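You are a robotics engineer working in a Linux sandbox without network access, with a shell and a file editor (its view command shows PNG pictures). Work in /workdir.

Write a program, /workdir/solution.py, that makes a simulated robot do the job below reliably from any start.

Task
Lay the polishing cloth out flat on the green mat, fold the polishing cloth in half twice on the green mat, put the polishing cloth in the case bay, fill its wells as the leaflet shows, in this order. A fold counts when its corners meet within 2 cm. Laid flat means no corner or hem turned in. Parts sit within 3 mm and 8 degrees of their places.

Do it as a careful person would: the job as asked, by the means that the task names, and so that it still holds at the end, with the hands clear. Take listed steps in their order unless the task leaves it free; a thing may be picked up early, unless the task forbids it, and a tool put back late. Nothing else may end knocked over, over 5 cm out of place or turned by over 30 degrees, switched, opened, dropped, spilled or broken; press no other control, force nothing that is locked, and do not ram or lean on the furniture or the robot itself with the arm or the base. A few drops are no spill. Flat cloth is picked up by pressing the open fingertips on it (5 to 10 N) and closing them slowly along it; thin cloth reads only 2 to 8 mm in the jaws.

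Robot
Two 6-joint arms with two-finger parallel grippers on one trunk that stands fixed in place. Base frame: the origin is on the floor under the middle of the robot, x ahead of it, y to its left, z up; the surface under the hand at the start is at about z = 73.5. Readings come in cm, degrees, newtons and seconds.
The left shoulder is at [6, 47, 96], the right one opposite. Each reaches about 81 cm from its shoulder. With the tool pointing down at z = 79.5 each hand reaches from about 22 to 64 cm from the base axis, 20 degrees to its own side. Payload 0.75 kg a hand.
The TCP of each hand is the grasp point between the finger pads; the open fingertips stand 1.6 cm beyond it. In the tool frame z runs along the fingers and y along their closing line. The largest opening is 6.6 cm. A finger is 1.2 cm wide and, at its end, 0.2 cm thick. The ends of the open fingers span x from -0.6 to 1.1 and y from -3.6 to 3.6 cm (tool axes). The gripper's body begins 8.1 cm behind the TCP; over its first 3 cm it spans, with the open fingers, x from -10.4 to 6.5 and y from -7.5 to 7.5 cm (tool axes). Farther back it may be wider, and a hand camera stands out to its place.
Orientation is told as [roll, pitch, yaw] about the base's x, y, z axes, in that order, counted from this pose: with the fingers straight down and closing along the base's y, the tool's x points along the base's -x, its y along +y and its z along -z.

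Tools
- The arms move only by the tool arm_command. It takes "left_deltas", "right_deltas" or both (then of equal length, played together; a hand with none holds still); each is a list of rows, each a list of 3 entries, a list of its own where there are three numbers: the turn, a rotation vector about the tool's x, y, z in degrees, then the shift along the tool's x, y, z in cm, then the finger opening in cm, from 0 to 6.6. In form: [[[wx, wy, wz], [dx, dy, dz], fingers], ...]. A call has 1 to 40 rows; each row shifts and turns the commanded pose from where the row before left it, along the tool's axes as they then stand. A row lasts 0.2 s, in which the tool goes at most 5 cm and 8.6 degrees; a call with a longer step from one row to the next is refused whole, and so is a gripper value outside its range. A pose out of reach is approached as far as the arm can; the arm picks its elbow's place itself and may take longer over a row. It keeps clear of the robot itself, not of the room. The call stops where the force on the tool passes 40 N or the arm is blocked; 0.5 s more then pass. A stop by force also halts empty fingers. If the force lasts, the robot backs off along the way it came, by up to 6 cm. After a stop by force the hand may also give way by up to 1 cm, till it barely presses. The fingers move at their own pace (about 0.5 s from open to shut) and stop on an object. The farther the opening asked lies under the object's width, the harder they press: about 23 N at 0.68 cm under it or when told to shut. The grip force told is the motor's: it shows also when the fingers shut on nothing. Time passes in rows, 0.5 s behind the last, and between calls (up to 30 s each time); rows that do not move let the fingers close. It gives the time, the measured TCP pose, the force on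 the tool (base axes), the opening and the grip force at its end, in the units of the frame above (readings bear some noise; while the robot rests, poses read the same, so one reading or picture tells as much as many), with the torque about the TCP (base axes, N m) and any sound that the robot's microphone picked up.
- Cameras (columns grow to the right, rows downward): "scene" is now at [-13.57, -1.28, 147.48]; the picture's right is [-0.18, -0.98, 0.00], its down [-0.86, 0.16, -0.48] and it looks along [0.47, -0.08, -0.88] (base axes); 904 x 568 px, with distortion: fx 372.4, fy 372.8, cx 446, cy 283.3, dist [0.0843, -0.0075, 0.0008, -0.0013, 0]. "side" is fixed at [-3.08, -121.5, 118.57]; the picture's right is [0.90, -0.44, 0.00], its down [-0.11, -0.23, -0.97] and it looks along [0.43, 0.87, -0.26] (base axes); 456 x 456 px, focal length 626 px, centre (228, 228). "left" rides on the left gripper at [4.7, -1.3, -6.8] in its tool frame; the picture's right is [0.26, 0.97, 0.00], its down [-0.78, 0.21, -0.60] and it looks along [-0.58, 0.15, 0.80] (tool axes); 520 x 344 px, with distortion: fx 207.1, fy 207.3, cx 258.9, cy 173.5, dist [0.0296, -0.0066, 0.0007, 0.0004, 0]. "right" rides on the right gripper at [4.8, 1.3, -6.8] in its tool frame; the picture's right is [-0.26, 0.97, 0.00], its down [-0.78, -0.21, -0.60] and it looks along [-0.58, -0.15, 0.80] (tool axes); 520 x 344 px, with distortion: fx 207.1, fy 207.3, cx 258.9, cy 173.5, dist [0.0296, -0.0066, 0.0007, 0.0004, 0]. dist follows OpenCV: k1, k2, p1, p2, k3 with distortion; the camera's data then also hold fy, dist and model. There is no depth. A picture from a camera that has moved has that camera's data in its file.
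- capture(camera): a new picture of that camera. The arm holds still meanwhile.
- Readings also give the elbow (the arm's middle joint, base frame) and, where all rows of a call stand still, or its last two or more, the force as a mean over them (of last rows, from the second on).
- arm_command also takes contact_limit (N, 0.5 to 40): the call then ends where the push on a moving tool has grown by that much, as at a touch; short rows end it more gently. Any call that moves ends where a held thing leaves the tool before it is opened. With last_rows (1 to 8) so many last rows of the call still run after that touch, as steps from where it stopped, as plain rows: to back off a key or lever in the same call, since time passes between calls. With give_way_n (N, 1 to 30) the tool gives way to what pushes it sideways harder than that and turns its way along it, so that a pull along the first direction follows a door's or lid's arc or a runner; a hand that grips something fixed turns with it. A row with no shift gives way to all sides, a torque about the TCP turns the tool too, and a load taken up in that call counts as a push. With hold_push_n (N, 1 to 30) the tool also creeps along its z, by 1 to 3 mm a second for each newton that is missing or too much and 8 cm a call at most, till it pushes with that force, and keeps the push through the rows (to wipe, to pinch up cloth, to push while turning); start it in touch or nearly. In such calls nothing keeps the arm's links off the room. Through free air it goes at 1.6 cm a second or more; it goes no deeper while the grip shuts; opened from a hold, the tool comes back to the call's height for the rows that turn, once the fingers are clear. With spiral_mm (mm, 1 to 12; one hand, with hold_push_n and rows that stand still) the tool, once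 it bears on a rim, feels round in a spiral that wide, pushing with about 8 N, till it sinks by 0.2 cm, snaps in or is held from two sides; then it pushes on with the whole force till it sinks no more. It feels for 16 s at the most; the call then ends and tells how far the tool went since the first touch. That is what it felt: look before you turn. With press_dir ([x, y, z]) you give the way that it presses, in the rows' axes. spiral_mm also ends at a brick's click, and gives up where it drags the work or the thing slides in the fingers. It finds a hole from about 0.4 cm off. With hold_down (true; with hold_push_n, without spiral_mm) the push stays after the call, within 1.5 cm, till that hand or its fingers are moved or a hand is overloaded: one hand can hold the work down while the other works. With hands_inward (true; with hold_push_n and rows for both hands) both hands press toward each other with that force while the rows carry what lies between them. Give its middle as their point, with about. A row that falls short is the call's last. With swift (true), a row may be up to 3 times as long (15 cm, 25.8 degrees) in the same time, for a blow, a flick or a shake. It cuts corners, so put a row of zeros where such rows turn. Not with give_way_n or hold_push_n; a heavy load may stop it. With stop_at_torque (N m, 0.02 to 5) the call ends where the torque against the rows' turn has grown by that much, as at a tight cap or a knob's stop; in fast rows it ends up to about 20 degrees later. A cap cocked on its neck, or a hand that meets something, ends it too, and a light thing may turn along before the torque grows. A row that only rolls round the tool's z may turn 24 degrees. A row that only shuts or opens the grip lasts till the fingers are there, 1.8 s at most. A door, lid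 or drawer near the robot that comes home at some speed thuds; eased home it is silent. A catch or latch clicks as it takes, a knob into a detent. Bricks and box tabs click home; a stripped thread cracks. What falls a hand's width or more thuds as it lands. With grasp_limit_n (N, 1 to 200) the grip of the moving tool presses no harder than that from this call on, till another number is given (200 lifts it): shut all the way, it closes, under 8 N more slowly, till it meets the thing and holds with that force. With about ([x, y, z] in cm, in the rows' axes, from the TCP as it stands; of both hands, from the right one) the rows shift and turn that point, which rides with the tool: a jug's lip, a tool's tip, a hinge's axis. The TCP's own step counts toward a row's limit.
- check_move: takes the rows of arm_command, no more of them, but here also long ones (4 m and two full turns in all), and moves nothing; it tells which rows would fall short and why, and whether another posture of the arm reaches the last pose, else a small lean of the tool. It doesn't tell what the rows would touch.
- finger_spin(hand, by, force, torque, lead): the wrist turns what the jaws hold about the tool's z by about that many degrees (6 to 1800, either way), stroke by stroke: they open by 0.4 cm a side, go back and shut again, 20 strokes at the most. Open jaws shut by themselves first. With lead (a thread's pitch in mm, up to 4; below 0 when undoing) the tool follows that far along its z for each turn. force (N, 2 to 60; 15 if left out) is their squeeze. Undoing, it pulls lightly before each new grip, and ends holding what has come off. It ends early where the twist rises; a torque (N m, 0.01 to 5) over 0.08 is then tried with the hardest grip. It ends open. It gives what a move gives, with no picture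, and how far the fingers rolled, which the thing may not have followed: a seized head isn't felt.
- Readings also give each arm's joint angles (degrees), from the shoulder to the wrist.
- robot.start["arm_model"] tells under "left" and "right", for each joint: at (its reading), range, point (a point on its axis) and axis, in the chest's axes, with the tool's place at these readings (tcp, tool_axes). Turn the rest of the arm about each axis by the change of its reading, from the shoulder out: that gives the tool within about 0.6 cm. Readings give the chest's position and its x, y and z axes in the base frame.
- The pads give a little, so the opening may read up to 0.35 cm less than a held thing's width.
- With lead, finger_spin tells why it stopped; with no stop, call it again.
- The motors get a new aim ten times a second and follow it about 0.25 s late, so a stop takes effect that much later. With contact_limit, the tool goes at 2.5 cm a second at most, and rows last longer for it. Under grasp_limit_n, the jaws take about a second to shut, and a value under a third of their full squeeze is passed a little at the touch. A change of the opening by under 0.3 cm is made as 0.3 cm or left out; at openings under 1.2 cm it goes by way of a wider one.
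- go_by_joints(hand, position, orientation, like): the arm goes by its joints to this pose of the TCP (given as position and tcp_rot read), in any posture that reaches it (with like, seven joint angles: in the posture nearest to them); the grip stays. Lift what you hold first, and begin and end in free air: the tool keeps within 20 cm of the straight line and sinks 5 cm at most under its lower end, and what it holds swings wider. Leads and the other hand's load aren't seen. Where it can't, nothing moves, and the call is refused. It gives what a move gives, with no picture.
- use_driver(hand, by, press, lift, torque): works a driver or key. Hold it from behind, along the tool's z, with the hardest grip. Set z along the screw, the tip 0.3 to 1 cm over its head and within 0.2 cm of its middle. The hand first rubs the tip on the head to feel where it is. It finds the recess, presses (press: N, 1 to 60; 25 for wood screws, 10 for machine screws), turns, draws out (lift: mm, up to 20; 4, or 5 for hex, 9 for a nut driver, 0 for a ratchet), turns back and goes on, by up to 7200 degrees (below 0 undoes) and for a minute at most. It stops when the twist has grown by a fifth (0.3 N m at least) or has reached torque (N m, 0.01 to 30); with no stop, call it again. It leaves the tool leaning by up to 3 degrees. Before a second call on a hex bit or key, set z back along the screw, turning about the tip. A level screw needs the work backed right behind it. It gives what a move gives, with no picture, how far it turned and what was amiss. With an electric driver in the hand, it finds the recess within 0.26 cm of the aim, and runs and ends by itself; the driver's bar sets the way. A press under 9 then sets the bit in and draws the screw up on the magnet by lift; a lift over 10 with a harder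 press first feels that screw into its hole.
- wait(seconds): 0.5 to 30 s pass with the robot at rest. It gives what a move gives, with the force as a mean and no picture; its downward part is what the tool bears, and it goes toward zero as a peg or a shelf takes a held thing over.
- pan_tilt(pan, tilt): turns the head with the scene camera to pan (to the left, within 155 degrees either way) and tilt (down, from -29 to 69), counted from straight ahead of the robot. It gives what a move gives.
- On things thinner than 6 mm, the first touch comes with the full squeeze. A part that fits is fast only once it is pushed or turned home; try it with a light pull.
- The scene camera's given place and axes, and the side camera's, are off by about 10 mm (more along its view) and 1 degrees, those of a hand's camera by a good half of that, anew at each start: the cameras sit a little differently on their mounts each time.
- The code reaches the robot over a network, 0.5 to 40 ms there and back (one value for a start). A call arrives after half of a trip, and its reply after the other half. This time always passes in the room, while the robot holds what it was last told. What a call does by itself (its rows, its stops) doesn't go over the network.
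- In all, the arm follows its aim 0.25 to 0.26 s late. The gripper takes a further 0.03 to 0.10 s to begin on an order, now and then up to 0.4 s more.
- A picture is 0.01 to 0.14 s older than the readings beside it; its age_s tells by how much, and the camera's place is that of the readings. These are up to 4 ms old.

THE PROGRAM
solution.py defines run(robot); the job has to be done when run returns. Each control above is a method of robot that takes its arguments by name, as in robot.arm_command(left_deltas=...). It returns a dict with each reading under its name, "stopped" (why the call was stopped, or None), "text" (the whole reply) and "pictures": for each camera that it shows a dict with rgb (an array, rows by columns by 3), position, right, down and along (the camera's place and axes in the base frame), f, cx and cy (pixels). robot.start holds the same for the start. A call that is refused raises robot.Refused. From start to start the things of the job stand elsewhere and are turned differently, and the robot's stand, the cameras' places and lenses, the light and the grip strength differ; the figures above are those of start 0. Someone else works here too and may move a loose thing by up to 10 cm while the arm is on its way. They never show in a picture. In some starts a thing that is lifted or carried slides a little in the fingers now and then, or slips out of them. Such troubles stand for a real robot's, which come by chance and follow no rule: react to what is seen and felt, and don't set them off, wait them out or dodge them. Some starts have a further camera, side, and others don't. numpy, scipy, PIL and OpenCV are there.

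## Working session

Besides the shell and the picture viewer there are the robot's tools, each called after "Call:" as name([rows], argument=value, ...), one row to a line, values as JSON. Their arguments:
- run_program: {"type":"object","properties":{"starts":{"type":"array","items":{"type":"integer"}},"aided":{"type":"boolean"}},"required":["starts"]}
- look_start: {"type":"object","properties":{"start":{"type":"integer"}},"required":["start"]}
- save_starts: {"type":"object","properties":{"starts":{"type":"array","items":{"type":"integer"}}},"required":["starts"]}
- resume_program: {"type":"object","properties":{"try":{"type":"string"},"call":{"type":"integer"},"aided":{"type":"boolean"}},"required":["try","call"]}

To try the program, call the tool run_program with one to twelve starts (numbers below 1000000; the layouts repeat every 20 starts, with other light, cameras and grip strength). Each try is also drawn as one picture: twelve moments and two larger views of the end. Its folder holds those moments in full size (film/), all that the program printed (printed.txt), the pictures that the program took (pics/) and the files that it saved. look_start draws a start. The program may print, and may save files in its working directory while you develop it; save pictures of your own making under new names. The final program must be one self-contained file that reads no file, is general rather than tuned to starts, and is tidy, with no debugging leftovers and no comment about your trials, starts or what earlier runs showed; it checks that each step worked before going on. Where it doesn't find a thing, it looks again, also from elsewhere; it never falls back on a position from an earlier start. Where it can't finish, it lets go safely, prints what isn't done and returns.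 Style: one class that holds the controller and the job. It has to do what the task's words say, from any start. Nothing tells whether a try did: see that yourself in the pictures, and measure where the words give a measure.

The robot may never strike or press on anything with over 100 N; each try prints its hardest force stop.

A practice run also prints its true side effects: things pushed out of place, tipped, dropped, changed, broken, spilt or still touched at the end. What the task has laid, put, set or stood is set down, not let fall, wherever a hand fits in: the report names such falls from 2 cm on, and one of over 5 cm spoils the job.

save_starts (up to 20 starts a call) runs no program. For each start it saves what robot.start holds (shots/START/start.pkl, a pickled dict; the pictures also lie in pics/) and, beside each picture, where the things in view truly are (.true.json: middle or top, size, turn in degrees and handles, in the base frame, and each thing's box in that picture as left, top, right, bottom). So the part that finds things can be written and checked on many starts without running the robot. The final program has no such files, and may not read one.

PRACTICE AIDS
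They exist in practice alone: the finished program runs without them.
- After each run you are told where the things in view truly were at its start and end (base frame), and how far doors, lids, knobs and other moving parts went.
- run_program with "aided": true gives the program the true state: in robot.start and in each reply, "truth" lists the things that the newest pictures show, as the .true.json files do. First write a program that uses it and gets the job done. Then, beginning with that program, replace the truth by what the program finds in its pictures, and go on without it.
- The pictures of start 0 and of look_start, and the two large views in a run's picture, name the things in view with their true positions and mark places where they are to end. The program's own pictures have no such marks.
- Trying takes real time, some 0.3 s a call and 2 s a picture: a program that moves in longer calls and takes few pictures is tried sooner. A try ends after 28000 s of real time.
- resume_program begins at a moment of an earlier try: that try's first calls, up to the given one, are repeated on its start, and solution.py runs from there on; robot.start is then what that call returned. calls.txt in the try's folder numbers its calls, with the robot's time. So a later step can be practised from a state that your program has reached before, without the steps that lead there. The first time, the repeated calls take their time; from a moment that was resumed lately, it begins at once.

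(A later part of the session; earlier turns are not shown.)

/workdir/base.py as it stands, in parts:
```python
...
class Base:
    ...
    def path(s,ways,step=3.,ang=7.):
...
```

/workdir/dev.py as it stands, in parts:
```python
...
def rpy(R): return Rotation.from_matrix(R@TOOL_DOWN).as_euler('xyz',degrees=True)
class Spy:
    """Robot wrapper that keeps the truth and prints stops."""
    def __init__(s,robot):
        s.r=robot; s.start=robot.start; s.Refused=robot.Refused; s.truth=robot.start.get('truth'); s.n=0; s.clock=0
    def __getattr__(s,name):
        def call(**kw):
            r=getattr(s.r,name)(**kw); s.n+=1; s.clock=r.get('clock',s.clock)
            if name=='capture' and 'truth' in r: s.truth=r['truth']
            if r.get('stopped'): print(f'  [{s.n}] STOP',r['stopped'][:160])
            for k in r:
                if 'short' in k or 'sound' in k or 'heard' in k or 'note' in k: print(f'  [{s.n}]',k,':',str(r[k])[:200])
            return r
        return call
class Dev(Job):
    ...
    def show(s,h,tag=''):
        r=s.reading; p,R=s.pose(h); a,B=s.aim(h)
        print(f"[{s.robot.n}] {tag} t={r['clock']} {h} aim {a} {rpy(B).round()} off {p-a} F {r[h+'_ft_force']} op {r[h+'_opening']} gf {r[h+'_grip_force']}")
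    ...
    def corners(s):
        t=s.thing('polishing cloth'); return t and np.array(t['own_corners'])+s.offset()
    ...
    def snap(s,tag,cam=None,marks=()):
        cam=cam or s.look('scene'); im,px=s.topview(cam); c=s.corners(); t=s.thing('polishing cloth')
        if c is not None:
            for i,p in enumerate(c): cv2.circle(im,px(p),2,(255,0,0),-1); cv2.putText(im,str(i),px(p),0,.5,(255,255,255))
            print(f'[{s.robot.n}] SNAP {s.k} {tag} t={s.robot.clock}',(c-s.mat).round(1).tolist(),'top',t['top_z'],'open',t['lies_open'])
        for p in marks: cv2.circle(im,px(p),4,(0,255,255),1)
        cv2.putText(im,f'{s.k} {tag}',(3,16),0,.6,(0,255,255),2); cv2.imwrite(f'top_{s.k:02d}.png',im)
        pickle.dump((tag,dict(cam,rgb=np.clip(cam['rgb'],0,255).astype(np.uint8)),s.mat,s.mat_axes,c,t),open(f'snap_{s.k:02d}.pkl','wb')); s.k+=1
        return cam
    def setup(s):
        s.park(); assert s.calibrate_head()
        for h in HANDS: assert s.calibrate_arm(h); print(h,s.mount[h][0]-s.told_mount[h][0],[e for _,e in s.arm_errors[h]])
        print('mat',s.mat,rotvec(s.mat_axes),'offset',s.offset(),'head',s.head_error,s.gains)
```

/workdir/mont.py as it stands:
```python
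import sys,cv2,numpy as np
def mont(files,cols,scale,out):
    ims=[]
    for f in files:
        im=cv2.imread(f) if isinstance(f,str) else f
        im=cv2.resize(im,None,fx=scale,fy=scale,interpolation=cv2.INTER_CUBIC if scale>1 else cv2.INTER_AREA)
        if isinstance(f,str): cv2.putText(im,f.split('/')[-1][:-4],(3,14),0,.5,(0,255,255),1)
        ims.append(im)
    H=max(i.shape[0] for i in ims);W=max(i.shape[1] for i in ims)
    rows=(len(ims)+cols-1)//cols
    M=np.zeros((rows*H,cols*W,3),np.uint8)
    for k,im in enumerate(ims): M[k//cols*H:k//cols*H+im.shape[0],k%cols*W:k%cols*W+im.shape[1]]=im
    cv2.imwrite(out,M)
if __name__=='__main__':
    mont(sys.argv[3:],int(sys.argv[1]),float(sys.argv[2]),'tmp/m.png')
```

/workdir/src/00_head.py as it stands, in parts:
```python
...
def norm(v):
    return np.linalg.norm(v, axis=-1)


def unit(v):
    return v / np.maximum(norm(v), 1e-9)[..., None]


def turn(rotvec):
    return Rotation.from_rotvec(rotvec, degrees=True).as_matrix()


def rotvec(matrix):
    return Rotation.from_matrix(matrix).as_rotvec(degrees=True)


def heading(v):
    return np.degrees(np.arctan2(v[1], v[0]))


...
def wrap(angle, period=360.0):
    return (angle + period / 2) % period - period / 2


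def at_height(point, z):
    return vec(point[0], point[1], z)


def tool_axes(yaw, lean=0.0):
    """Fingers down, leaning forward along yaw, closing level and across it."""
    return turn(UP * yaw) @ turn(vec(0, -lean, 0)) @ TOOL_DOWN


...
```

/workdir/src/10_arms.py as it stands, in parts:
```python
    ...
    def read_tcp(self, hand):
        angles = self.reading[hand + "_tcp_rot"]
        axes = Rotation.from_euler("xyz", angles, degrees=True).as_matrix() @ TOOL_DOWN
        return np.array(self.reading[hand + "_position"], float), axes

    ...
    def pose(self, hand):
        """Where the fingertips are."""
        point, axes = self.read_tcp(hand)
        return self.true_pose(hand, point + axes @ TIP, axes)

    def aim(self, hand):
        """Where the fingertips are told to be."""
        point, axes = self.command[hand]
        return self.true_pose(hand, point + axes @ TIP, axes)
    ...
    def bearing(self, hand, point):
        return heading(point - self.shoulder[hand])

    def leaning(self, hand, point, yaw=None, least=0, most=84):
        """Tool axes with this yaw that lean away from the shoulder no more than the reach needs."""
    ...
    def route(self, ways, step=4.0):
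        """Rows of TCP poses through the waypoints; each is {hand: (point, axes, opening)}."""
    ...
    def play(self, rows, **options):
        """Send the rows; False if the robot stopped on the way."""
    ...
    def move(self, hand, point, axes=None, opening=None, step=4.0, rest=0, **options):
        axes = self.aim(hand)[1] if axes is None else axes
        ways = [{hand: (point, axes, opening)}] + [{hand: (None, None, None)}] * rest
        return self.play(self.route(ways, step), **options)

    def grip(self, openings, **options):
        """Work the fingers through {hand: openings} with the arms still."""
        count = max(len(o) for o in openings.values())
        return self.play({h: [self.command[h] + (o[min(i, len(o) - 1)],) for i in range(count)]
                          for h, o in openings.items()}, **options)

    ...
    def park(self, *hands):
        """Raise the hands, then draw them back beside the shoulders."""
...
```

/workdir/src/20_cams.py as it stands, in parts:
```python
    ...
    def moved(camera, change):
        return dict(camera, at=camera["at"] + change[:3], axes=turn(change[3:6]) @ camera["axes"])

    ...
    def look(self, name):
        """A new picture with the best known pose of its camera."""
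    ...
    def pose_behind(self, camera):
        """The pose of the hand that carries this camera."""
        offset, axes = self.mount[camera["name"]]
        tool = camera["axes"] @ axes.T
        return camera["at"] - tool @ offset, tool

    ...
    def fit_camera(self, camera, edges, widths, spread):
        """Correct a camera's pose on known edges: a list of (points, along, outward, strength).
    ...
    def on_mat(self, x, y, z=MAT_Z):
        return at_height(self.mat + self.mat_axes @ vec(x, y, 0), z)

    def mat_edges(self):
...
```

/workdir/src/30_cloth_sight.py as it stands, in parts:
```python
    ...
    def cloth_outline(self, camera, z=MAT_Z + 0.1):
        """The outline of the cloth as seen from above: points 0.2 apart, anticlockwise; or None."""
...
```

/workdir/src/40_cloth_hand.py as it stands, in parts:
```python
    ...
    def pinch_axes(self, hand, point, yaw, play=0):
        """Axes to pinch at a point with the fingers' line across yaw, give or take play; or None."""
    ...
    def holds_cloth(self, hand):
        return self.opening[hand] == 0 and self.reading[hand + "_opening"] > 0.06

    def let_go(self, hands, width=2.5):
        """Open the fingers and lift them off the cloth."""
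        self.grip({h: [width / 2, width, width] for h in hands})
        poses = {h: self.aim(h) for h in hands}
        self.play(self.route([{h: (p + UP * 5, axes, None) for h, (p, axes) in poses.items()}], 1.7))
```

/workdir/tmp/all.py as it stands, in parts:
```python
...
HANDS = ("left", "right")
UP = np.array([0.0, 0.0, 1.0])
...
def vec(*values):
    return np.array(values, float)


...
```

View /workdir/tmp/m.png

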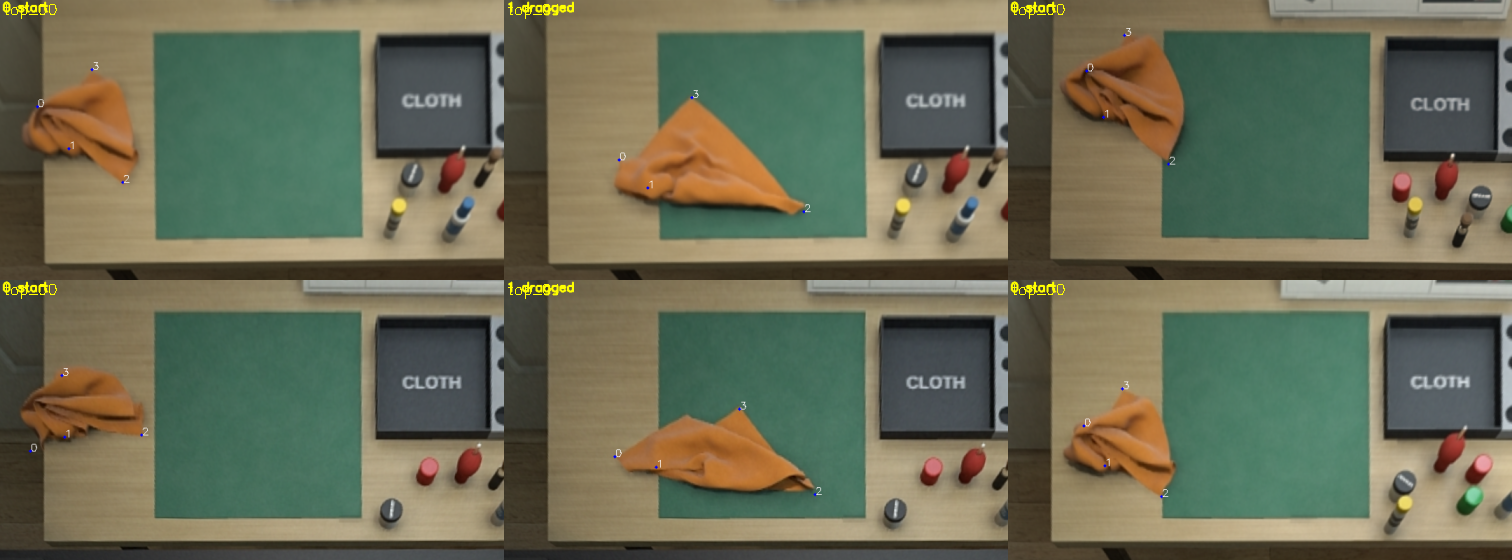

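```bash
cd /workdir && python3 - <<'E'
import re
p='src/10_arms.py'; s=open(p).read()
s=s.replace('''        point, axes = self.read_tcp(hand)
        best = np.inf
''','''        point, axes = self.read_tcp(hand)
        if "now the measured one" in stop and hand in stop:
            self.command[hand] = (point, axes)
            return
        best = np.inf
''')
open(p,'w').write(s)
p='dev.py'; s=open(p).read()
s=s.replace("""; s.k+=1
        return cam""","""; s.k+=1
        pickle.dump(({k:v for k,v in s.__dict__.items() if k!='robot'},s.robot.n,s.robot.truth),open(f'state_{s.k-1:02d}.pkl','wb'))
        return cam
    @classmethod
    def restore(cls,robot,folder,k):
        s=cls.__new__(cls); d,n,t=pickle.load(open(f'/workdir/runs/{folder}/state_{k:02d}.pkl','rb')); s.__dict__.update(d); s.robot=Spy(robot); s.robot.n=n; s.robot.truth=t; return s""")
s=s.replace("class Spy:","""import builtins
def print(*a,**k):
    with open('log.txt','a') as f: builtins.print(*a,**k,file=f)
class Spy:""")
open(p,'w').write(s)
E
cat > solution.py <<'E'
import sys; sys.path.insert(0,'/workdir')
from dev import *
from dev import print
def spot(s,cam,c,inset=2.2):
    o=s.cloth_outline(cam); i=norm(o[:,:2]-c[:2]).argmin()
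    if norm(o[i,:2]-c[:2])>2.5: print('corner not on outline'); d=unit(o.mean(0)-c)*vec(1,1,0); return at_height(c+d*inset,73.7),heading(d)
    d=unit(unit(o[(i+25)%len(o)]-o[i])+unit(o[i-25]-o[i])); return at_height(c+d*inset,73.7 if abs(c[1]-s.mat[1])<18.5 else 73.5),heading(d)
def pinch(s,h,point,axes,width,force,mode,pics=False):
    s.play(s.route([{h:(point+UP*9,axes,width)},{h:(point+UP*4,axes,width)}],4.5))
    s.move(h,point+UP*1.5,axes,step=1.3,rest=1)
    free=s.reading[h+'_ft_force'][2]
    off=s.pose(h)[0]-s.aim(h)[0]
    aim=point-off*vec(1,1,0)-UP*(0.55+force/14)
    s.move(h,aim,axes,step=0.8)
    t0=s.reading['clock']; f=s.reading[h+'_ft_force'][2]-free; z=s.pose(h)[0]-point
    if pics: s.look(h)
    if mode=='step': s.grip({h:list(np.arange(width-0.5,1.1,-0.5))+[0,0]})
    elif mode=='one': s.grip({h:[0,0]})
    elif mode=='limit': s.grip({h:[0,0,0]},grasp_limit_n=30)
    elif mode=='jig':
        P,R=s.command[h]; ops=list(np.arange(width-0.5,0.9,-0.5))+[0,0,0]
        s.play({h:[(P+UP*0.02*(i%2==0),R,o) for i,o in enumerate(ops)]})
    o1=s.reading[h+'_opening'],s.reading[h+'_grip_force']; t=s.reading['clock']-t0
    if pics: s.look(h)
    s.move(h,point+UP*3,axes,0,step=1.2)
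    if pics: s.look(h)
    print(f"[{s.robot.n}] PINCH {h} w{width} f{force} {mode}: F {f:.1f} off {z} closed {o1} t {t:.1f} lifted {s.reading[h+'_opening'],s.reading[h+'_grip_force']}")
    if mode=='limit': s.grip({h:[0]},grasp_limit_n=200)
    return s.holds_cloth(h)
def corner(s,h,i):
    for w,mode in((5,'jig'),(6,'step'),(6,'one')):
        cam=s.snap('before'); p,yaw=spot(s,cam,s.corners()[i],w/2+0.8); R=s.pinch_axes(h,p,yaw,30)
        if pinch(s,h,p,R,w,8,mode,True): return p,R,yaw
        s.park(h)
    raise SystemExit
def run(robot):
    s=Dev(robot); s.setup()
    p,R,yaw=corner(s,'left',2)
    q=s.on_mat(-12,0,75.5); q[1]=np.clip(s.mat[1]-8,0,6)
    y0=rpy(R)[2]; y1=y0+wrap(heading(p-q)-yaw)*0.7
    s.play(s.route([{'left':(at_height(p,78),R,None)},{'left':(at_height(q,78),s.leaning('left',q,y1),None)},{'left':(at_height(q,73.3),s.leaning('left',q,y1),None)}],2.5))
    s.let_go(['left'],5); s.park('left')
    cam=s.snap('dragged'); c=s.corners()
    pr,yr=spot(s,cam,c[2],3.3); pl,yl=spot(s,cam,c[3],3.3)
    Rr=s.pinch_axes('right',pr,yr,60); Rl=s.pinch_axes('left',pl,yl,60)
    ok=pinch(s,'left',pl,Rl,5,8,'jig',True); ok&=pinch(s,'right',pr,Rr,5,8,'one',True)
    if not ok: return
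    cy=np.clip(4,s.mat[1]-2.5,s.mat[1]+2.5); w=12.3
    def both(x,z,w=w,least=0):
        out={}
        for h,sg in(('left',1),('right',-1)):
            p=vec(s.mat[0]+x,cy+sg*w,z); out[h]=(p,s.leaning(h,p,-45*sg,least),None)
        return out
    s.play(s.route([{'left':(pl+UP*10,Rl,None),'right':(pr+UP*10,Rr,None)},both(-5,106,10,30),both(-5,106,w,30)],3)); s.show('left'); s.show('right')
    s.snap('hang'); s.look('side')
    s.play(s.route([both(11,106,w,40),both(11,103,w,40),both(-14,76,w),both(-14,73.4,w)],2.5)); s.show('left'); s.show('right')
    s.let_go(HANDS,5); s.park(); s.snap('laid')
E
```

```text
(no output)
```

Call:
run_program(starts=[0,1,7], aided=true)

```text
start 0: the program crashed; ended at 68 s after 48 calls; force stops 0; side effects: cc cloth is still touched; picture: runs/008_start0/film.png
truly, at the start (base frame, cm): polishing cloth middle [51.6, 38.3, 74.9], its own corners [[55.9, 45.3, 72.0], [48.5, 39.7, 73.6], [42.5, 30.1, 73.6], [62.6, 35.6, 73.6]], 27% lying open; green mat top [51.0, 6.0, 73.7], turned -90.0 degrees; case bay top [56.5, -25.0, 73.9], turned -90.0 degrees; lens spray middle [32.7, -27.9, 77.9], turned 76.0 degrees; dust blower middle [41.3, -27.2, 77.9], turned -83.0 degrees; swab tube middle [33.1, -17.2, 77.3], turned -169.0 degrees; dusting brush middle [42.0, -33.4, 77.1], turned -109.0 degrees; grease pot middle [41.3, -20.6, 75.3], turned 159.0 degrees; colour filter middle [36.6, -38.0, 75.1], turned -121.0 degrees; colour filter middle [49.2, -49.6, 75.1], turned 172.0 degrees; optics care case middle [56.5, -30.0, 74.7], turned -90.0 degrees; narrow copper plate middle [37.0, -49.5, 74.9], turned -90.0 degrees; wide copper plate middle [37.0, -54.5, 74.9], turned -90.0 degrees; plate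 rest middle [37.0, -58.5, 74.1], turned 0.0 degrees; wide copper plate middle [37.0, -61.3, 74.9], turned -90.0 degrees; lower cell frame middle [47.0, -60.0, 74.1], turned -90.0 degrees
truly, at the end (base frame, cm): polishing cloth middle [45.4, 3.6, 94.8], its own corners [[49.2, 14.6, 78.9], [42.6, -6.2, 83.7], [43.6, -10.0, 105.2], [46.6, 14.3, 107.9]], 10% lying open; green mat top [51.0, 6.0, 73.7], turned -90.0 degrees; case bay top [56.5, -25.0, 73.9], turned -90.0 degrees; lens spray middle [32.7, -27.9, 77.9], turned 76.0 degrees; dust blower middle [41.3, -27.2, 77.9], turned -83.0 degrees; swab tube middle [33.1, -17.2, 77.3], turned -169.0 degrees; dusting brush middle [42.0, -33.4, 77.1], turned -109.0 degrees; grease pot middle [41.3, -20.6, 75.3], turned 159.0 degrees; colour filter middle [36.6, -38.0, 75.1], turned -121.0 degrees; colour filter middle [49.2, -49.6, 75.1], turned 172.0 degrees; optics care case middle [56.5, -30.0, 74.7], turned -90.0 degrees
Traceback (most recent call last):
  File "solution.py", line 55, in run
    s.snap('hang'); s.look('side')
                    ~~~~~~^^^^^^^^
  File "/workdir/tmp/all.py", line 291, in look
    camera["rgb"] *= self.gains[name].astype(np.float32)
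                     ~~~~~~~~~~^^^^^^
KeyError: 'side'

start 1: the program crashed; ended at 74 s after 48 calls; force stops 0; side effects: cc cloth is still touched; picture: runs/008_start1/film.png
truly, at the start (base frame, cm): polishing cloth middle [57.3, 41.9, 75.0], its own corners [[62.3, 47.9, 74.1], [54.1, 44.9, 73.6], [45.7, 33.3, 74.2], [68.7, 41.2, 73.6]], 32% lying open; green mat top [51.0, 16.0, 73.7], turned -90.0 degrees; case bay top [56.5, -15.0, 73.9], turned -90.0 degrees; lens spray middle [42.1, -30.5, 77.9], turned -99.0 degrees; dust blower middle [40.8, -15.4, 77.9], turned -153.0 degrees; swab tube middle [33.8, -9.8, 77.3], turned 54.0 degrees; dusting brush middle [32.0, -18.3, 77.1], turned -76.0 degrees; grease pot middle [38.0, -21.5, 75.3], turned -94.0 degrees; colour filter middle [40.7, -8.1, 75.1], turned 174.0 degrees; colour filter middle [35.4, -27.6, 75.1], turned -119.0 degrees; narrow copper plate middle [37.0, -39.5, 74.9], turned -90.0 degrees; optics care case middle [56.5, -20.0, 74.7], turned -90.0 degrees; wide copper plate middle [37.0, -44.5, 74.9], turned -90.0 degrees; plate rest middle [37.0, -48.5, 74.1], turned 0.0 degrees
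truly, at the end (base frame, cm): polishing cloth middle [43.9, 14.1, 96.0], its own corners [[47.3, 24.7, 80.5], [43.0, 4.0, 84.3], [44.0, -0.2, 105.3], [46.2, 21.7, 104.3]], 13% lying open; green mat top [51.0, 16.0, 73.7], turned -90.0 degrees; case bay top [56.5, -15.0, 73.9], turned -90.0 degrees; lens spray middle [42.1, -30.5, 77.9], turned -99.0 degrees; dust blower middle [40.8, -15.4, 77.9], turned -153.0 degrees; swab tube middle [33.8, -9.8, 77.3], turned 54.0 degrees; dusting brush middle [32.0, -18.3, 77.1], turned -76.0 degrees; grease pot middle [38.0, -21.5, 75.3], turned -94.0 degrees; colour filter middle [40.7, -8.1, 75.1], turned 174.0 degrees; colour filter middle [35.4, -27.6, 75.1], turned -119.0 degrees; optics care case middle [56.5, -20.0, 74.7], turned -90.0 degrees; leaflet middle [81.5, -5.6, 86.8], turned -90.0 degrees
Traceback (most recent call last):
  File "solution.py", line 55, in run
    s.snap('hang'); s.look('side')
                    ~~~~~~^^^^^^^^
  File "/workdir/tmp/all.py", line 291, in look
    camera["rgb"] *= self.gains[name].astype(np.float32)
                     ~~~~~~~~~~^^^^^^
KeyError: 'side'

start 7: the program ran to its end; ended at 64 s after 43 calls; force stops 0; side effects: none; picture: runs/008_start7/film.png
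truly, at the start (base frame, cm): polishing cloth middle [44.8, 22.6, 75.2], its own corners [[48.9, 28.4, 74.7], [41.8, 24.7, 73.6], [36.3, 14.6, 73.8], [55.6, 21.6, 73.6]], 25% lying open; green mat top [51.0, -4.0, 73.7], turned -90.0 degrees; case bay top [56.5, -35.0, 73.9], turned -90.0 degrees; lens spray middle [33.5, -46.0, 77.9], turned -143.0 degrees; dust blower middle [41.6, -35.1, 77.9], turned -109.0 degrees; swab tube middle [30.6, -26.1, 77.3], turned -20.0 degrees; dusting brush middle [32.9, -50.8, 77.1], turned 14.0 degrees; grease pot middle [36.7, -27.6, 75.3], turned 53.0 degrees; colour filter middle [40.0, -41.1, 75.1], turned -78.0 degrees; colour filter middle [34.5, -39.5, 75.1], turned -114.0 degrees; optics care case middle [56.5, -40.0, 74.7], turned -90.0 degrees; narrow copper plate middle [37.0, -59.5, 74.9], turned -90.0 degrees; wide copper plate middle [37.0, -64.5, 74.9], turned -90.0 degrees; plate rest middle [37.0, -68.5, 74.1], turned 0.0 degrees
truly, at the end (base frame, cm): polishing cloth middle [41.4, 14.1, 74.6], its own corners [[46.1, 26.3, 75.5], [41.7, 24.7, 73.6], [33.3, 0.6, 73.8], [52.8, 10.8, 73.8]], 33% lying open; green mat top [51.0, -4.0, 73.7], turned -90.0 degrees; case bay top [56.5, -35.0, 73.9], turned -90.0 degrees; lens spray middle [33.5, -46.0, 77.9], turned -143.0 degrees; dust blower middle [41.6, -35.1, 77.9], turned -109.0 degrees; swab tube middle [30.6, -26.1, 77.3], turned -20.0 degrees; dusting brush middle [32.9, -50.8, 77.1], turned 14.0 degrees; grease pot middle [36.7, -27.6, 75.3], turned 53.0 degrees; colour filter middle [40.0, -41.1, 75.1], turned -78.0 degrees; colour filter middle [34.5, -39.5, 75.1], turned -114.0 degrees
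```

```bash
cd /workdir && for s in 0 1 7; do echo == $s; tail -n +4 runs/008_start$s/log.txt | cut -c1-200; done; ls runs/008_start7/pics | grep png | tr '\n' ' '; python3 - <<'E'
import glob,cv2
from mont import mont
ims=[]
for s in (0,7):
    f=sorted(glob.glob(f'runs/008_start{s}/pics/*_left.png')+glob.glob(f'runs/008_start{s}/pics/*_right.png'))
    f=[x for x in f if int(x.split('/')[-1][:3])>16][-9:]
    ims+=[cv2.imread(x)[90:300,130:400] for x in f]
mont(ims,6,1,'tmp/m.png')
E
```

```text
== 0
[16] SNAP 0 before t=21.9 [[4.9, 39.3, -1.7], [-2.5, 33.7, -0.1], [-8.5, 24.1, -0.1], [11.6, 29.6, -0.1]] top 78.7 open 0.27
[24] PINCH left w5 f8 jig: F 14.0 off [ 0.4  -0.26  0.2 ] closed (1.1, 23.4) t 2.8 lifted (0.38, 8.7)
[29] SNAP 1 dragged t=41.1 [[-5.7, 26.6, -0.1], [-8.7, 19.3, 0.0], [-14.5, -8.6, 0.4], [3.8, 6.2, 0.1]] top 77.0 open 0.39
[37] PINCH left w5 f8 jig: F 9.2 off [ 0.22 -0.17  0.3 ] closed (0.38, 8.7) t 8.0 lifted (0.27, 6.8)
[45] PINCH right w5 f8 one: F 9.1 off [0.36 0.12 0.11] closed (0.21, 23.6) t 1.1 lifted (0.21, 23.1)
[46]  t=67.8 left aim [ 48.46  16.32 106.  ] [  5. -30. -46.] off [-0.34 -0.84 -0.39] F [9.9, -10.9, 3.2] op 0.29 gf 7.1
[46]  t=67.8 right aim [ 48.45  -8.13 106.  ] [ -2. -30.  45.] off [-0.43  1.05 -0.95] F [10.7, 14.7, 2.9] op 0.22 gf 23.0
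[47] SNAP 2 hang t=67.8 [[-1.6, 8.4, 5.3], [-5.4, -14.9, 9.9], [-7.4, -16.0, 31.5], [-4.4, 8.2, 34.2]] top 107.9 open 0.12
== 1
[16] SNAP 0 before t=21.9 [[11.3, 31.9, 0.4], [3.1, 28.9, -0.1], [-5.3, 17.3, 0.5], [17.7, 25.2, -0.1]] top 78.9 open 0.32
[24] PINCH left w5 f8 jig: F 13.3 off [ 0.26 -0.2   0.13] closed (0.23, 13.7) t 8.7 lifted (0.23, 13.6)
[29] SNAP 1 dragged t=46.1 [[-1.4, 22.1, -0.1], [-6.1, 16.0, 0.1], [-16.1, -11.0, 0.1], [6.8, 6.0, 0.1]] top 78.2 open 0.43
[37] PINCH left w5 f8 jig: F 13.6 off [ 0.13 -0.11  0.17] closed (0.76, 4.5) t 8.1 lifted (0.23, 26.2)
[45] PINCH right w5 f8 one: F 7.9 off [0.34 0.05 0.34] closed (0.26, 33.3) t 1.1 lifted (0.23, 33.1)
[46]  t=73.8 left aim [ 46.83  25.96 106.  ] [ 10. -28. -48.] off [-0.12 -0.99 -0.53] F [9.2, -9.1, 3.0] op 0.23 gf 26.3
[46]  t=73.8 right aim [ 46.83   1.37 106.  ] [  3. -30.  44.] off [-0.66  0.85 -0.11] F [-13.2, -11.2, -8.3] op 0.26 gf 33.0
[47] SNAP 2 hang t=73.8 [[-7.2, 10.5, 6.5], [-6.6, -12.9, 10.4], [-7.0, -16.2, 31.6], [-4.8, 5.7, 30.7]] top 107.6 open 0.13
== 7
[14] SNAP 0 before t=19.9 [[-2.1, 32.4, 1.0], [-9.2, 28.7, -0.1], [-14.7, 18.6, 0.1], [4.6, 25.6, -0.1]] top 78.9 open 0.25
[22] PINCH left w5 f8 jig: F 14.6 off [ 0.46 -0.37  0.46] closed (1.1, 31.0) t 3.9 lifted (1.0, 31.0)
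[27] SNAP 1 dragged t=44.5 [[-4.9, 30.3, 1.7], [-9.3, 28.7, -0.1], [-17.7, 4.5, 0.1], [1.1, 16.1, 0.1]] top 78.2 open 0.34
  [32] STOP stopped in row 7 (left hand): the held thing left the tool; the commanded pose is now the measured one
[35] PINCH left w5 f8 jig: F 9.5 off [ 0.07 -0.35  0.26] closed (1.48, 0.3) t 3.8 lifted (0.0, 15.9)
[43] PINCH right w5 f8 one: F 8.1 off [0.93 0.63 0.71] closed (0.0, 23.7) t 1.3 lifted (0.0, 24.1)
000_left.png 000_right.png 000_scene.png 000_side.png 003_scene.png 005_left.png 008_left.png 012_right.png 014_right.png 017_scene.png 022_left.png 024_left.png 027_left.png 033_scene.png 038_left.png 040_left.png 042_left.png 047_right.png 049_right.png 052_right.png 
```

View /workdir/tmp/m.png

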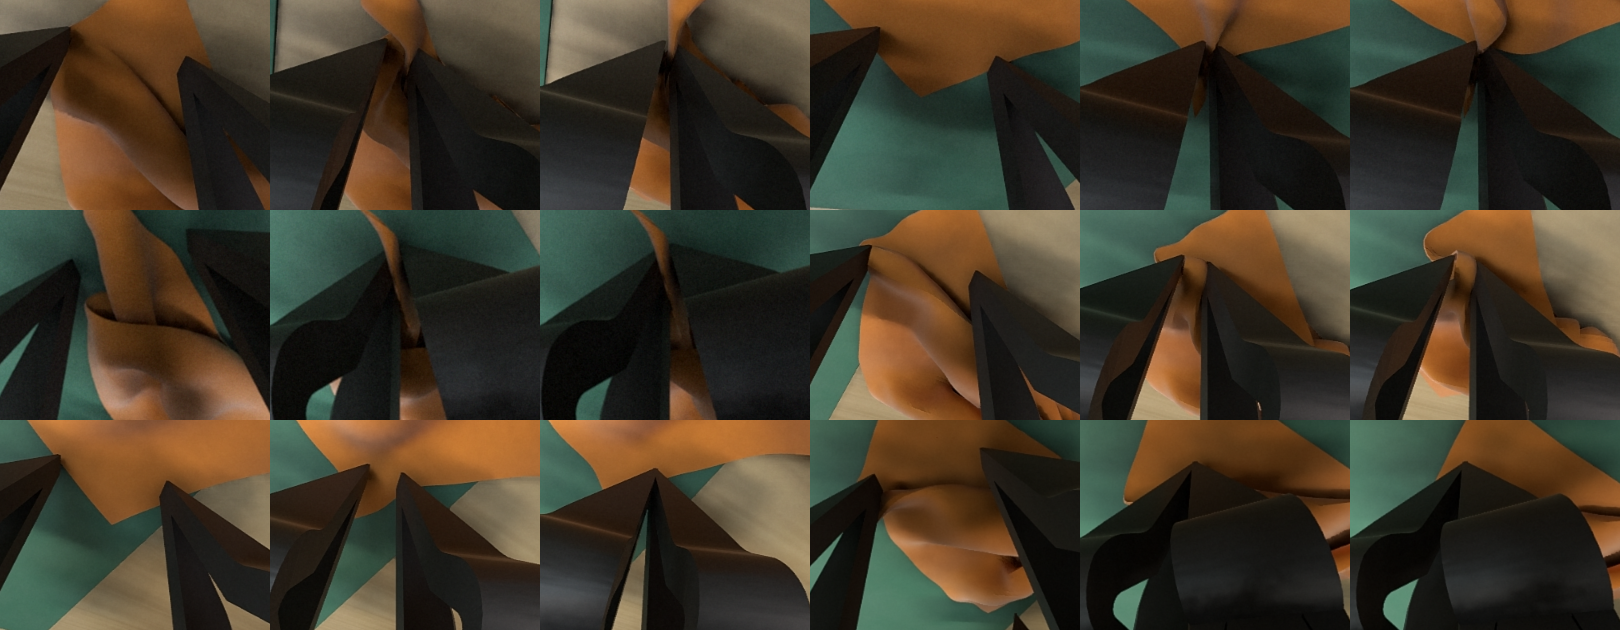

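```bash
cd /workdir && cat >> dev.py <<'E'
    def side(s,tag):
        try: cv2.imwrite(f'side_{tag}.png',np.asarray(s.robot.capture(camera='side')['pictures']['side']['rgb'])[...,::-1])
        except Exception as e: pass
E
cp solution.py tmp/exp8.py
python3 - <<'E'
s=open('/workdir/solution.py').read()
s=s[:s.index('def run(robot)')]+'''def run(robot):
    s=Dev.restore(robot,'008_start0',2)
    cy=np.clip(4,s.mat[1]-2.5,s.mat[1]+2.5); w=12.3
    def both(x,z,w=w,least=0):
        out={}
        for h,sg in(('left',1),('right',-1)):
            p=vec(s.mat[0]+x,cy+sg*w,z); out[h]=(p,s.leaning(h,p,-45*sg,least),None)
        return out
    s.side('a')
    s.play(s.route([both(11,106,w,40),both(11,100,w,40)],2.5)); s.side('b')
    s.play(s.route([both(-14,76,w),both(-14,73.4,w)],2.5)); s.show('left'); s.show('right')
    s.let_go(HANDS,5); s.park(); s.snap('laid')
'''
open('/workdir/solution.py','w').write(s)
E
```

```text
(no output)
```

Call:
resume_program(try="008_start0", call=47, aided=true)

```text
start 0: the program ran to its end; ended at 85 s after 8 calls; force stops 0; side effects: none; picture: runs/009_start0/film.png
truly, at the start (base frame, cm): polishing cloth middle [51.6, 38.3, 74.9], its own corners [[55.9, 45.3, 72.0], [48.5, 39.7, 73.6], [42.5, 30.1, 73.6], [62.6, 35.6, 73.6]], 27% lying open; green mat top [51.0, 6.0, 73.7], turned -90.0 degrees; case bay top [56.5, -25.0, 73.9], turned -90.0 degrees; lens spray middle [32.7, -27.9, 77.9], turned 76.0 degrees; dust blower middle [41.3, -27.2, 77.9], turned -83.0 degrees; swab tube middle [33.1, -17.2, 77.3], turned -169.0 degrees; dusting brush middle [42.0, -33.4, 77.1], turned -109.0 degrees; grease pot middle [41.3, -20.6, 75.3], turned 159.0 degrees; colour filter middle [36.6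, -38.0, 75.1], turned -121.0 degrees; colour filter middle [49.2, -49.6, 75.1], turned 172.0 degrees; optics care case middle [56.5, -30.0, 74.7], turned -90.0 degrees; narrow copper plate middle [37.0, -49.5, 74.9], turned -90.0 degrees; wide copper plate middle [37.0, -54.5, 74.9], turned -90.0 degrees; plate rest middle [37.0, -58.5, 74.1], turned 0.0 degrees; wide copper plate middle [37.0, -61.3, 74.9], turned -90.0 degrees; lower cell frame middle [47.0, -60.0, 74.1], turned -90.0 degrees
truly, at the end (base frame, cm): polishing cloth middle [46.8, 3.4, 74.1], its own corners [[63.1, 16.2, 73.8], [57.2, -9.1, 73.8], [38.1, -9.9, 74.6], [41.0, 14.0, 73.9]], 81% lying open; green mat top [51.0, 6.0, 73.7], turned -90.0 degrees; case bay top [56.5, -25.0, 73.9], turned -90.0 degrees; lens spray middle [32.7, -27.9, 77.9], turned 76.0 degrees; dust blower middle [41.3, -27.2, 77.9], turned -83.0 degrees; swab tube middle [33.1, -17.2, 77.3], turned -169.0 degrees; dusting brush middle [42.0, -33.4, 77.1], turned -109.0 degrees; grease pot middle [41.3, -20.6, 75.3], turned 159.0 degrees; colour filter middle [36.6, -38.0, 75.1], turned -121.0 degrees; colour filter middle [49.2, -49.6, 75.1], turned 172.0 degrees; narrow copper plate middle [37.0, -49.5, 74.9], turned -90.0 degrees; wide copper plate middle [37.0, -54.5, 74.9], turned -90.0 degrees; plate rest middle [37.0, -58.5, 74.1], turned 0.0 degrees; wide copper plate middle [37.0, -61.3, 74.9], turned -90.0 degrees; narrow copper plate middle [37.0, -66.7, 74.9], turned -90.0 degrees; lower cell frame middle [47.0, -60.0, 74.1], turned -90.0 degrees
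```

```bash
cd /workdir && cat runs/009_start0/log.txt | cut -c1-200; python3 mont.py 3 0.9 runs/008_start0/top_01.png runs/008_start0/top_02.png runs/009_start0/top_03.png runs/009_start0/side_a.png runs/009_start0/side_b.png runs/008_start7/top_01.png
```

```text
[51]  t=74.2 left aim [39.45 16.29 73.4 ] [  0.  -0. -45.] off [ 0.24 -0.84  0.78] F [-1.3, -1.4, 3.7] op 0.27 gf 6.5
[51]  t=74.2 right aim [39.42 -8.19 73.4 ] [-0.  0. 45.] off [0.09 0.7  0.66] F [-3.1, -0.3, 4.1] op 0.21 gf 23.1
[55] SNAP 3 laid t=84.6 [[12.1, 10.2, 0.1], [6.2, -15.1, 0.1], [-12.9, -15.9, 0.9], [-10.0, 8.0, 0.2]] top 76.0 open 0.81
```

View /workdir/tmp/m.png

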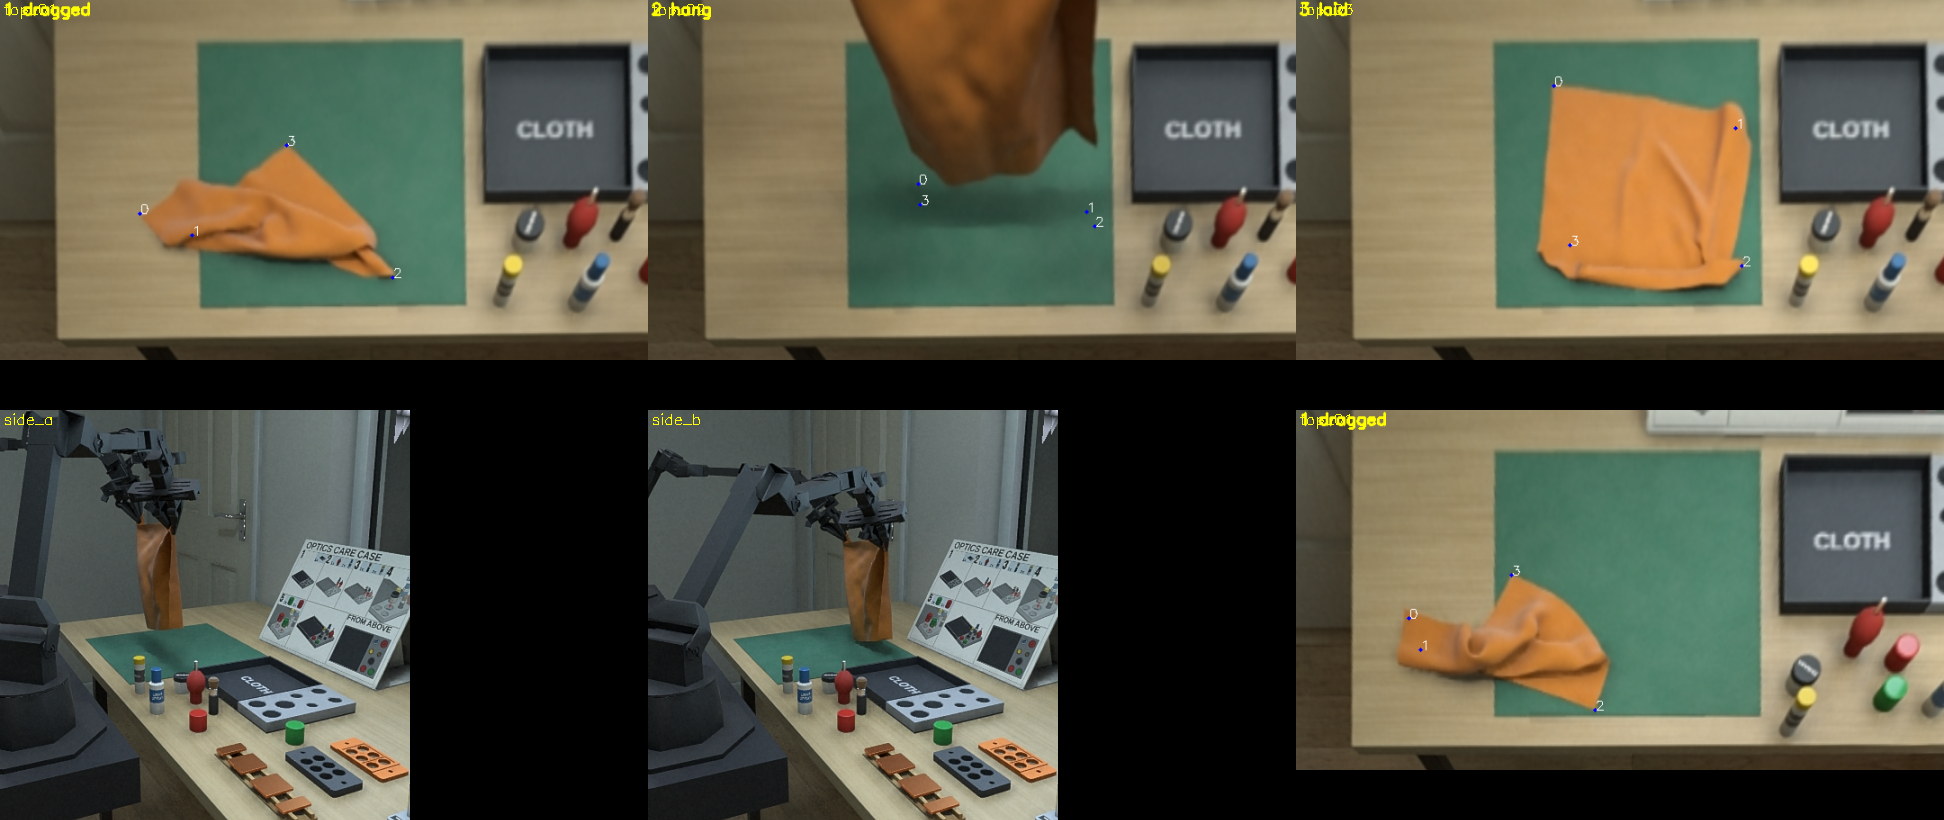

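```bash
cd /workdir && cat > tmp/tilt.py <<'E'
import sys; sys.path.insert(0,'/workdir')
from dev import *
import json,builtins
print=builtins.print
class R0:
    start={}; Refused=Exception
def load(s,f):
    d=json.load(open(f[:-3]+'json')); d['rgb']=cv2.imread(f)[...,::-1]; name=f.split('_')[-1][:-4]
    class Rb:
        def capture(self,camera): return {'pictures':{camera:d}}
    s.robot=Rb(); return s.look(name)
if __name__=='__main__':
  for st in (0,1,7):
    s=Dev.restore(R0,f'008_start{st}',1)
    fs=sorted(glob.glob(f'runs/008_start{st}/pics/*_left.png')+glob.glob(f'runs/008_start{st}/pics/*_right.png'))[-9:]
    for k,f in enumerate(fs):
        if k%3==2: continue
        cam=load(s,f); p,R=s.pose_behind(cam)
        ch,seen=s.fit_camera(cam,s.mat_edges(),(20,10,4,2),vec(1,1,.3,3,3,3))
        p2,R2=s.pose_behind(s.moved(cam,ch))
        print(st,f[-13:],'tip',p,'tilt y %.1f x %.1f'%(np.degrees(R[2,1]),np.degrees(R[2,0])),'| fit',seen.reshape(4,-1).sum(1),p2-p,'tilt y %.1f x %.1f'%(np.degrees(R2[2,1]),np.degrees(R2[2,0])),'yaw-bearing %.0f'%(rpy(R)[2]-s.bearing(cam['name'],p)))
E
python3 tmp/tilt.py
```

```text
0 /024_left.png tip [48.56 30.95 73.73] tilt y -1.2 x -0.7 | fit [0 0 0 0] [0. 0. 0.] tilt y -1.2 x -0.7 yaw-bearing 33
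0 /026_left.png tip [48.85 30.33 73.76] tilt y -1.9 x -1.3 | fit [0 0 0 0] [0. 0. 0.] tilt y -1.9 x -1.3 yaw-bearing 33
0 /040_left.png tip [54.15 12.61 74.  ] tilt y -0.8 x -0.5 | fit [17  4  0  0] [0.1  0.06 0.02] tilt y -0.2 x -0.2 yaw-bearing 34
0 /043_left.png tip [54.42 12.73 74.02] tilt y -0.9 x -0.8 | fit [0 0 0 0] [0. 0. 0.] tilt y -0.9 x -0.8 yaw-bearing 34
0 050_right.png tip [40.96  0.64 73.8 ] tilt y -0.6 x -0.2 | fit [0 0 0 0] [0. 0. 0.] tilt y -0.6 x -0.2 yaw-bearing 6
0 052_right.png tip [39.13  1.9  73.74] tilt y 0.0 x -0.5 | fit [0 0 0 0] [0. 0. 0.] tilt y 0.0 x -0.5 yaw-bearing 5
1 /024_left.png tip [50.02 34.05 73.84] tilt y -1.1 x -0.3 | fit [0 0 0 0] [0. 0. 0.] tilt y -1.1 x -0.3 yaw-bearing 31
1 /027_left.png tip [50.21 34.38 73.88] tilt y -0.9 x -0.9 | fit [0 0 0 0] [0. 0. 0.] tilt y -0.9 x -0.9 yaw-bearing 30
1 /040_left.png tip [55.47 21.69 73.87] tilt y -0.3 x 0.7 | fit [15  3  0  0] [-0.02  0.06 -0.  ] tilt y -0.6 x 0.8 yaw-bearing 34
1 /043_left.png tip [56.09 21.76 73.89] tilt y -0.6 x -0.3 | fit [0 0 0 0] [0. 0. 0.] tilt y -0.6 x -0.3 yaw-bearing 33
1 050_right.png tip [38.43  7.63 74.05] tilt y -0.1 x -12.5 | fit [21  3  6  0] [ 0.09  0.25 -0.14] tilt y -0.1 x -12.5 yaw-bearing -15
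1 052_right.png tip [39.46  7.15 74.05] tilt y -0.5 x -13.1 | fit [0 0 0 0] [0. 0. 0.] tilt y -0.5 x -13.1 yaw-bearing -15
7 /022_left.png tip [42.73 14.96 73.97] tilt y -1.5 x -0.8 | fit [ 3 18  0  0] [-0.04 -0.04 -0.01] tilt y -1.8 x -0.7 yaw-bearing 54
7 /024_left.png tip [42.8  13.97 74.05] tilt y -3.0 x -1.3 | fit [0 0 0 0] [0. 0. 0.] tilt y -3.0 x -1.3 yaw-bearing 54
7 /038_left.png tip [51.83 10.63 73.95] tilt y -0.7 x 0.1 | fit [ 5 16  0  0] [-0.02 -0.14 -0.02] tilt y -1.1 x 0.1 yaw-bearing 58
7 /040_left.png tip [52.15 10.68 73.99] tilt y -1.6 x -0.3 | fit [ 0 12  0  0] [ 0.03 -0.12  0.01] tilt y -2.0 x -0.5 yaw-bearing 58
7 047_right.png tip [39.99  2.54 74.41] tilt y 0.4 x -2.6 | fit [18 16  7  0] [ 0.4  -0.41 -0.08] tilt y 0.4 x -2.9 yaw-bearing -30
7 049_right.png tip [40.04  2.64 74.28] tilt y 0.6 x -2.9 | fit [0 0 0 0] [0. 0. 0.] tilt y 0.6 x -2.9 yaw-bearing -30
```

```bash
cd /workdir && tail -3 runs/009_start0/calls.txt; python3 - <<'E'
p='src/10_arms.py'; s=open(p).read()
s=s.replace('''    def grip(self''','''    def steer(self, goals, **options):
        """One step to {hand: (point, axes)} that also makes up for how far the hand trails."""
        way = {}
        for h, (point, axes) in goals.items():
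            (at, turned), (aim, aimed) = self.pose(h), self.aim(h)
            lag, twist = aim - at, rotvec(aimed @ turned.T)
            way[h] = (point + lag / max(1, norm(lag) / 2.5), turn(twist / max(1, norm(twist) / 7)) @ axes, None)
        return self.play(self.route([way], 1.5), **options)

    def grip(self''')
open(p,'w').write(s)
E
cat > solution.py <<'E'
import sys; sys.path.insert(0,'/workdir')
from dev import *
from dev import print
def test(s,h,point,axes,width,depth,mode,tilt):
    axes=axes@turn(vec(tilt,0,0))
    s.move(h,point+UP*3,axes,width)
    for z in (2.4,1.9,1.5,1.1,0.8,0.5): s.steer({h:(point+UP*z,axes)})
    p,R=s.pose(h); e0=p-point-UP*0.5; f0=s.reading[h+'_ft_force'][2]; tq0=np.array(s.reading[h+'_wrist_torque'])
    a,B=s.aim(h); s.move(h,a-UP*(p[2]-point[2]+depth),B,step=0.6)
    p,R=s.pose(h); f=s.reading[h+'_ft_force'][2]-f0; t0=s.reading['clock']; tq=(np.array(s.reading[h+'_wrist_torque'])-tq0)@R[:,0]
    if mode=='step': s.grip({h:list(np.arange(width-0.5,1.1,-0.5))+[0,0]})
    elif mode=='one': s.grip({h:[0,0]})
    elif mode=='limit': s.grip({h:[0,0,0]},grasp_limit_n=30)
    o1=s.reading[h+'_opening'],s.reading[h+'_grip_force']; t=s.reading['clock']-t0
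    s.move(h,point+UP*2,axes,0,step=1.2,**({'grasp_limit_n':200} if mode=='limit' else {}))
    print(f"[{s.robot.n}] w{width} d{depth} {mode} tilt {tilt}/{np.degrees(R[2,1]):.1f}: e0 {e0} off {p-point} F {f:.1f} tq {tq:.2f} closed {o1} t {t:.1f} lifted {s.reading[h+'_opening'],s.reading[h+'_grip_force']}")
    if s.reading[h+'_opening']>0.05:
        s.move(h,a-UP*0.7,B,step=1.2); s.grip({h:[width+0.5]*2})
    s.move(h,point+UP*3,axes)
def run(robot):
    s=Dev.restore(robot,'009_start0',3); h='left'
    spots=[s.on_mat(x,y) for x,y in ((-4,5),(2,5),(8,5),(-4,0),(2,0),(-7,-4))]; k=0
    s.move(h,spots[0]+UP*8,tool_axes(-40))
    for width,depth,mode in ((3,0.7,'one'),(3,0.7,'limit'),(3,1.6,'one'),(4.5,0.7,'one'),(2,0.7,'one')):
        for tilt in (0,2,-2,4,-4):
            p=spots[k%len(spots)]; k+=1
            test(s,h,p,tool_axes(s.bearing(h,p),10),width,depth,mode,tilt)
    s.park(); s.snap('end')
E
```

```text
53 81.7 s arm_command
54 84.6 s arm_command
55 84.7 s capture
```

Call:
resume_program(try="009_start0", call=55, aided=true)

```text
start 0: the program ran to its end; ended at 424 s after 286 calls; force stops 36, the hardest at 40 N; side effects: none; picture: runs/010_start0/film.png
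truly, at the start (base frame, cm): polishing cloth middle [51.6, 38.3, 74.9], its own corners [[55.9, 45.3, 72.0], [48.5, 39.7, 73.6], [42.5, 30.1, 73.6], [62.6, 35.6, 73.6]], 27% lying open; green mat top [51.0, 6.0, 73.7], turned -90.0 degrees; case bay top [56.5, -25.0, 73.9], turned -90.0 degrees; lens spray middle [32.7, -27.9, 77.9], turned 76.0 degrees; dust blower middle [41.3, -27.2, 77.9], turned -83.0 degrees; swab tube middle [33.1, -17.2, 77.3], turned -169.0 degrees; dusting brush middle [42.0, -33.4, 77.1], turned -109.0 degrees; grease pot middle [41.3, -20.6, 75.3], turned 159.0 degrees; colour filter middle [36.6, -38.0, 75.1], turned -121.0 degrees; colour filter middle [49.2, -49.6, 75.1], turned 172.0 degrees; optics care case middle [56.5, -30.0, 74.7], turned -90.0 degrees; narrow copper plate middle [37.0, -49.5, 74.9], turned -90.0 degrees; wide copper plate middle [37.0, -54.5, 74.9], turned -90.0 degrees; plate rest middle [37.0, -58.5, 74.1], turned 0.0 degrees; wide copper plate middle [37.0, -61.3, 74.9], turned -90.0 degrees; lower cell frame middle [47.0, -60.0, 74.1], turned -90.0 degrees
truly, at the end (base frame, cm): polishing cloth middle [47.8, 3.3, 74.3], its own corners [[61.0, 15.1, 73.9], [57.3, -9.1, 73.8], [37.0, -8.0, 74.8], [43.5, 12.8, 73.9]], 66% lying open; green mat top [51.0, 6.0, 73.7], turned -90.0 degrees; case bay top [56.5, -25.0, 73.9], turned -90.0 degrees; lens spray middle [32.7, -27.9, 77.9], turned 76.0 degrees; dust blower middle [41.3, -27.2, 77.9], turned -83.0 degrees; swab tube middle [33.1, -17.2, 77.3], turned -169.0 degrees; dusting brush middle [42.0, -33.4, 77.1], turned -109.0 degrees; grease pot middle [41.3, -20.6, 75.3], turned 159.0 degrees; colour filter middle [36.6, -38.0, 75.1], turned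 -121.0 degrees; colour filter middle [49.2, -49.6, 75.1], turned 172.0 degrees; narrow copper plate middle [37.0, -49.5, 74.9], turned -90.0 degrees; wide copper plate middle [37.0, -54.5, 74.9], turned -90.0 degrees; plate rest middle [37.0, -58.5, 74.1], turned 0.0 degrees; wide copper plate middle [37.0, -61.3, 74.9], turned -90.0 degrees; narrow copper plate middle [37.0, -66.7, 74.9], turned -90.0 degrees; lower cell frame middle [47.0, -60.0, 74.1], turned -90.0 degrees
```

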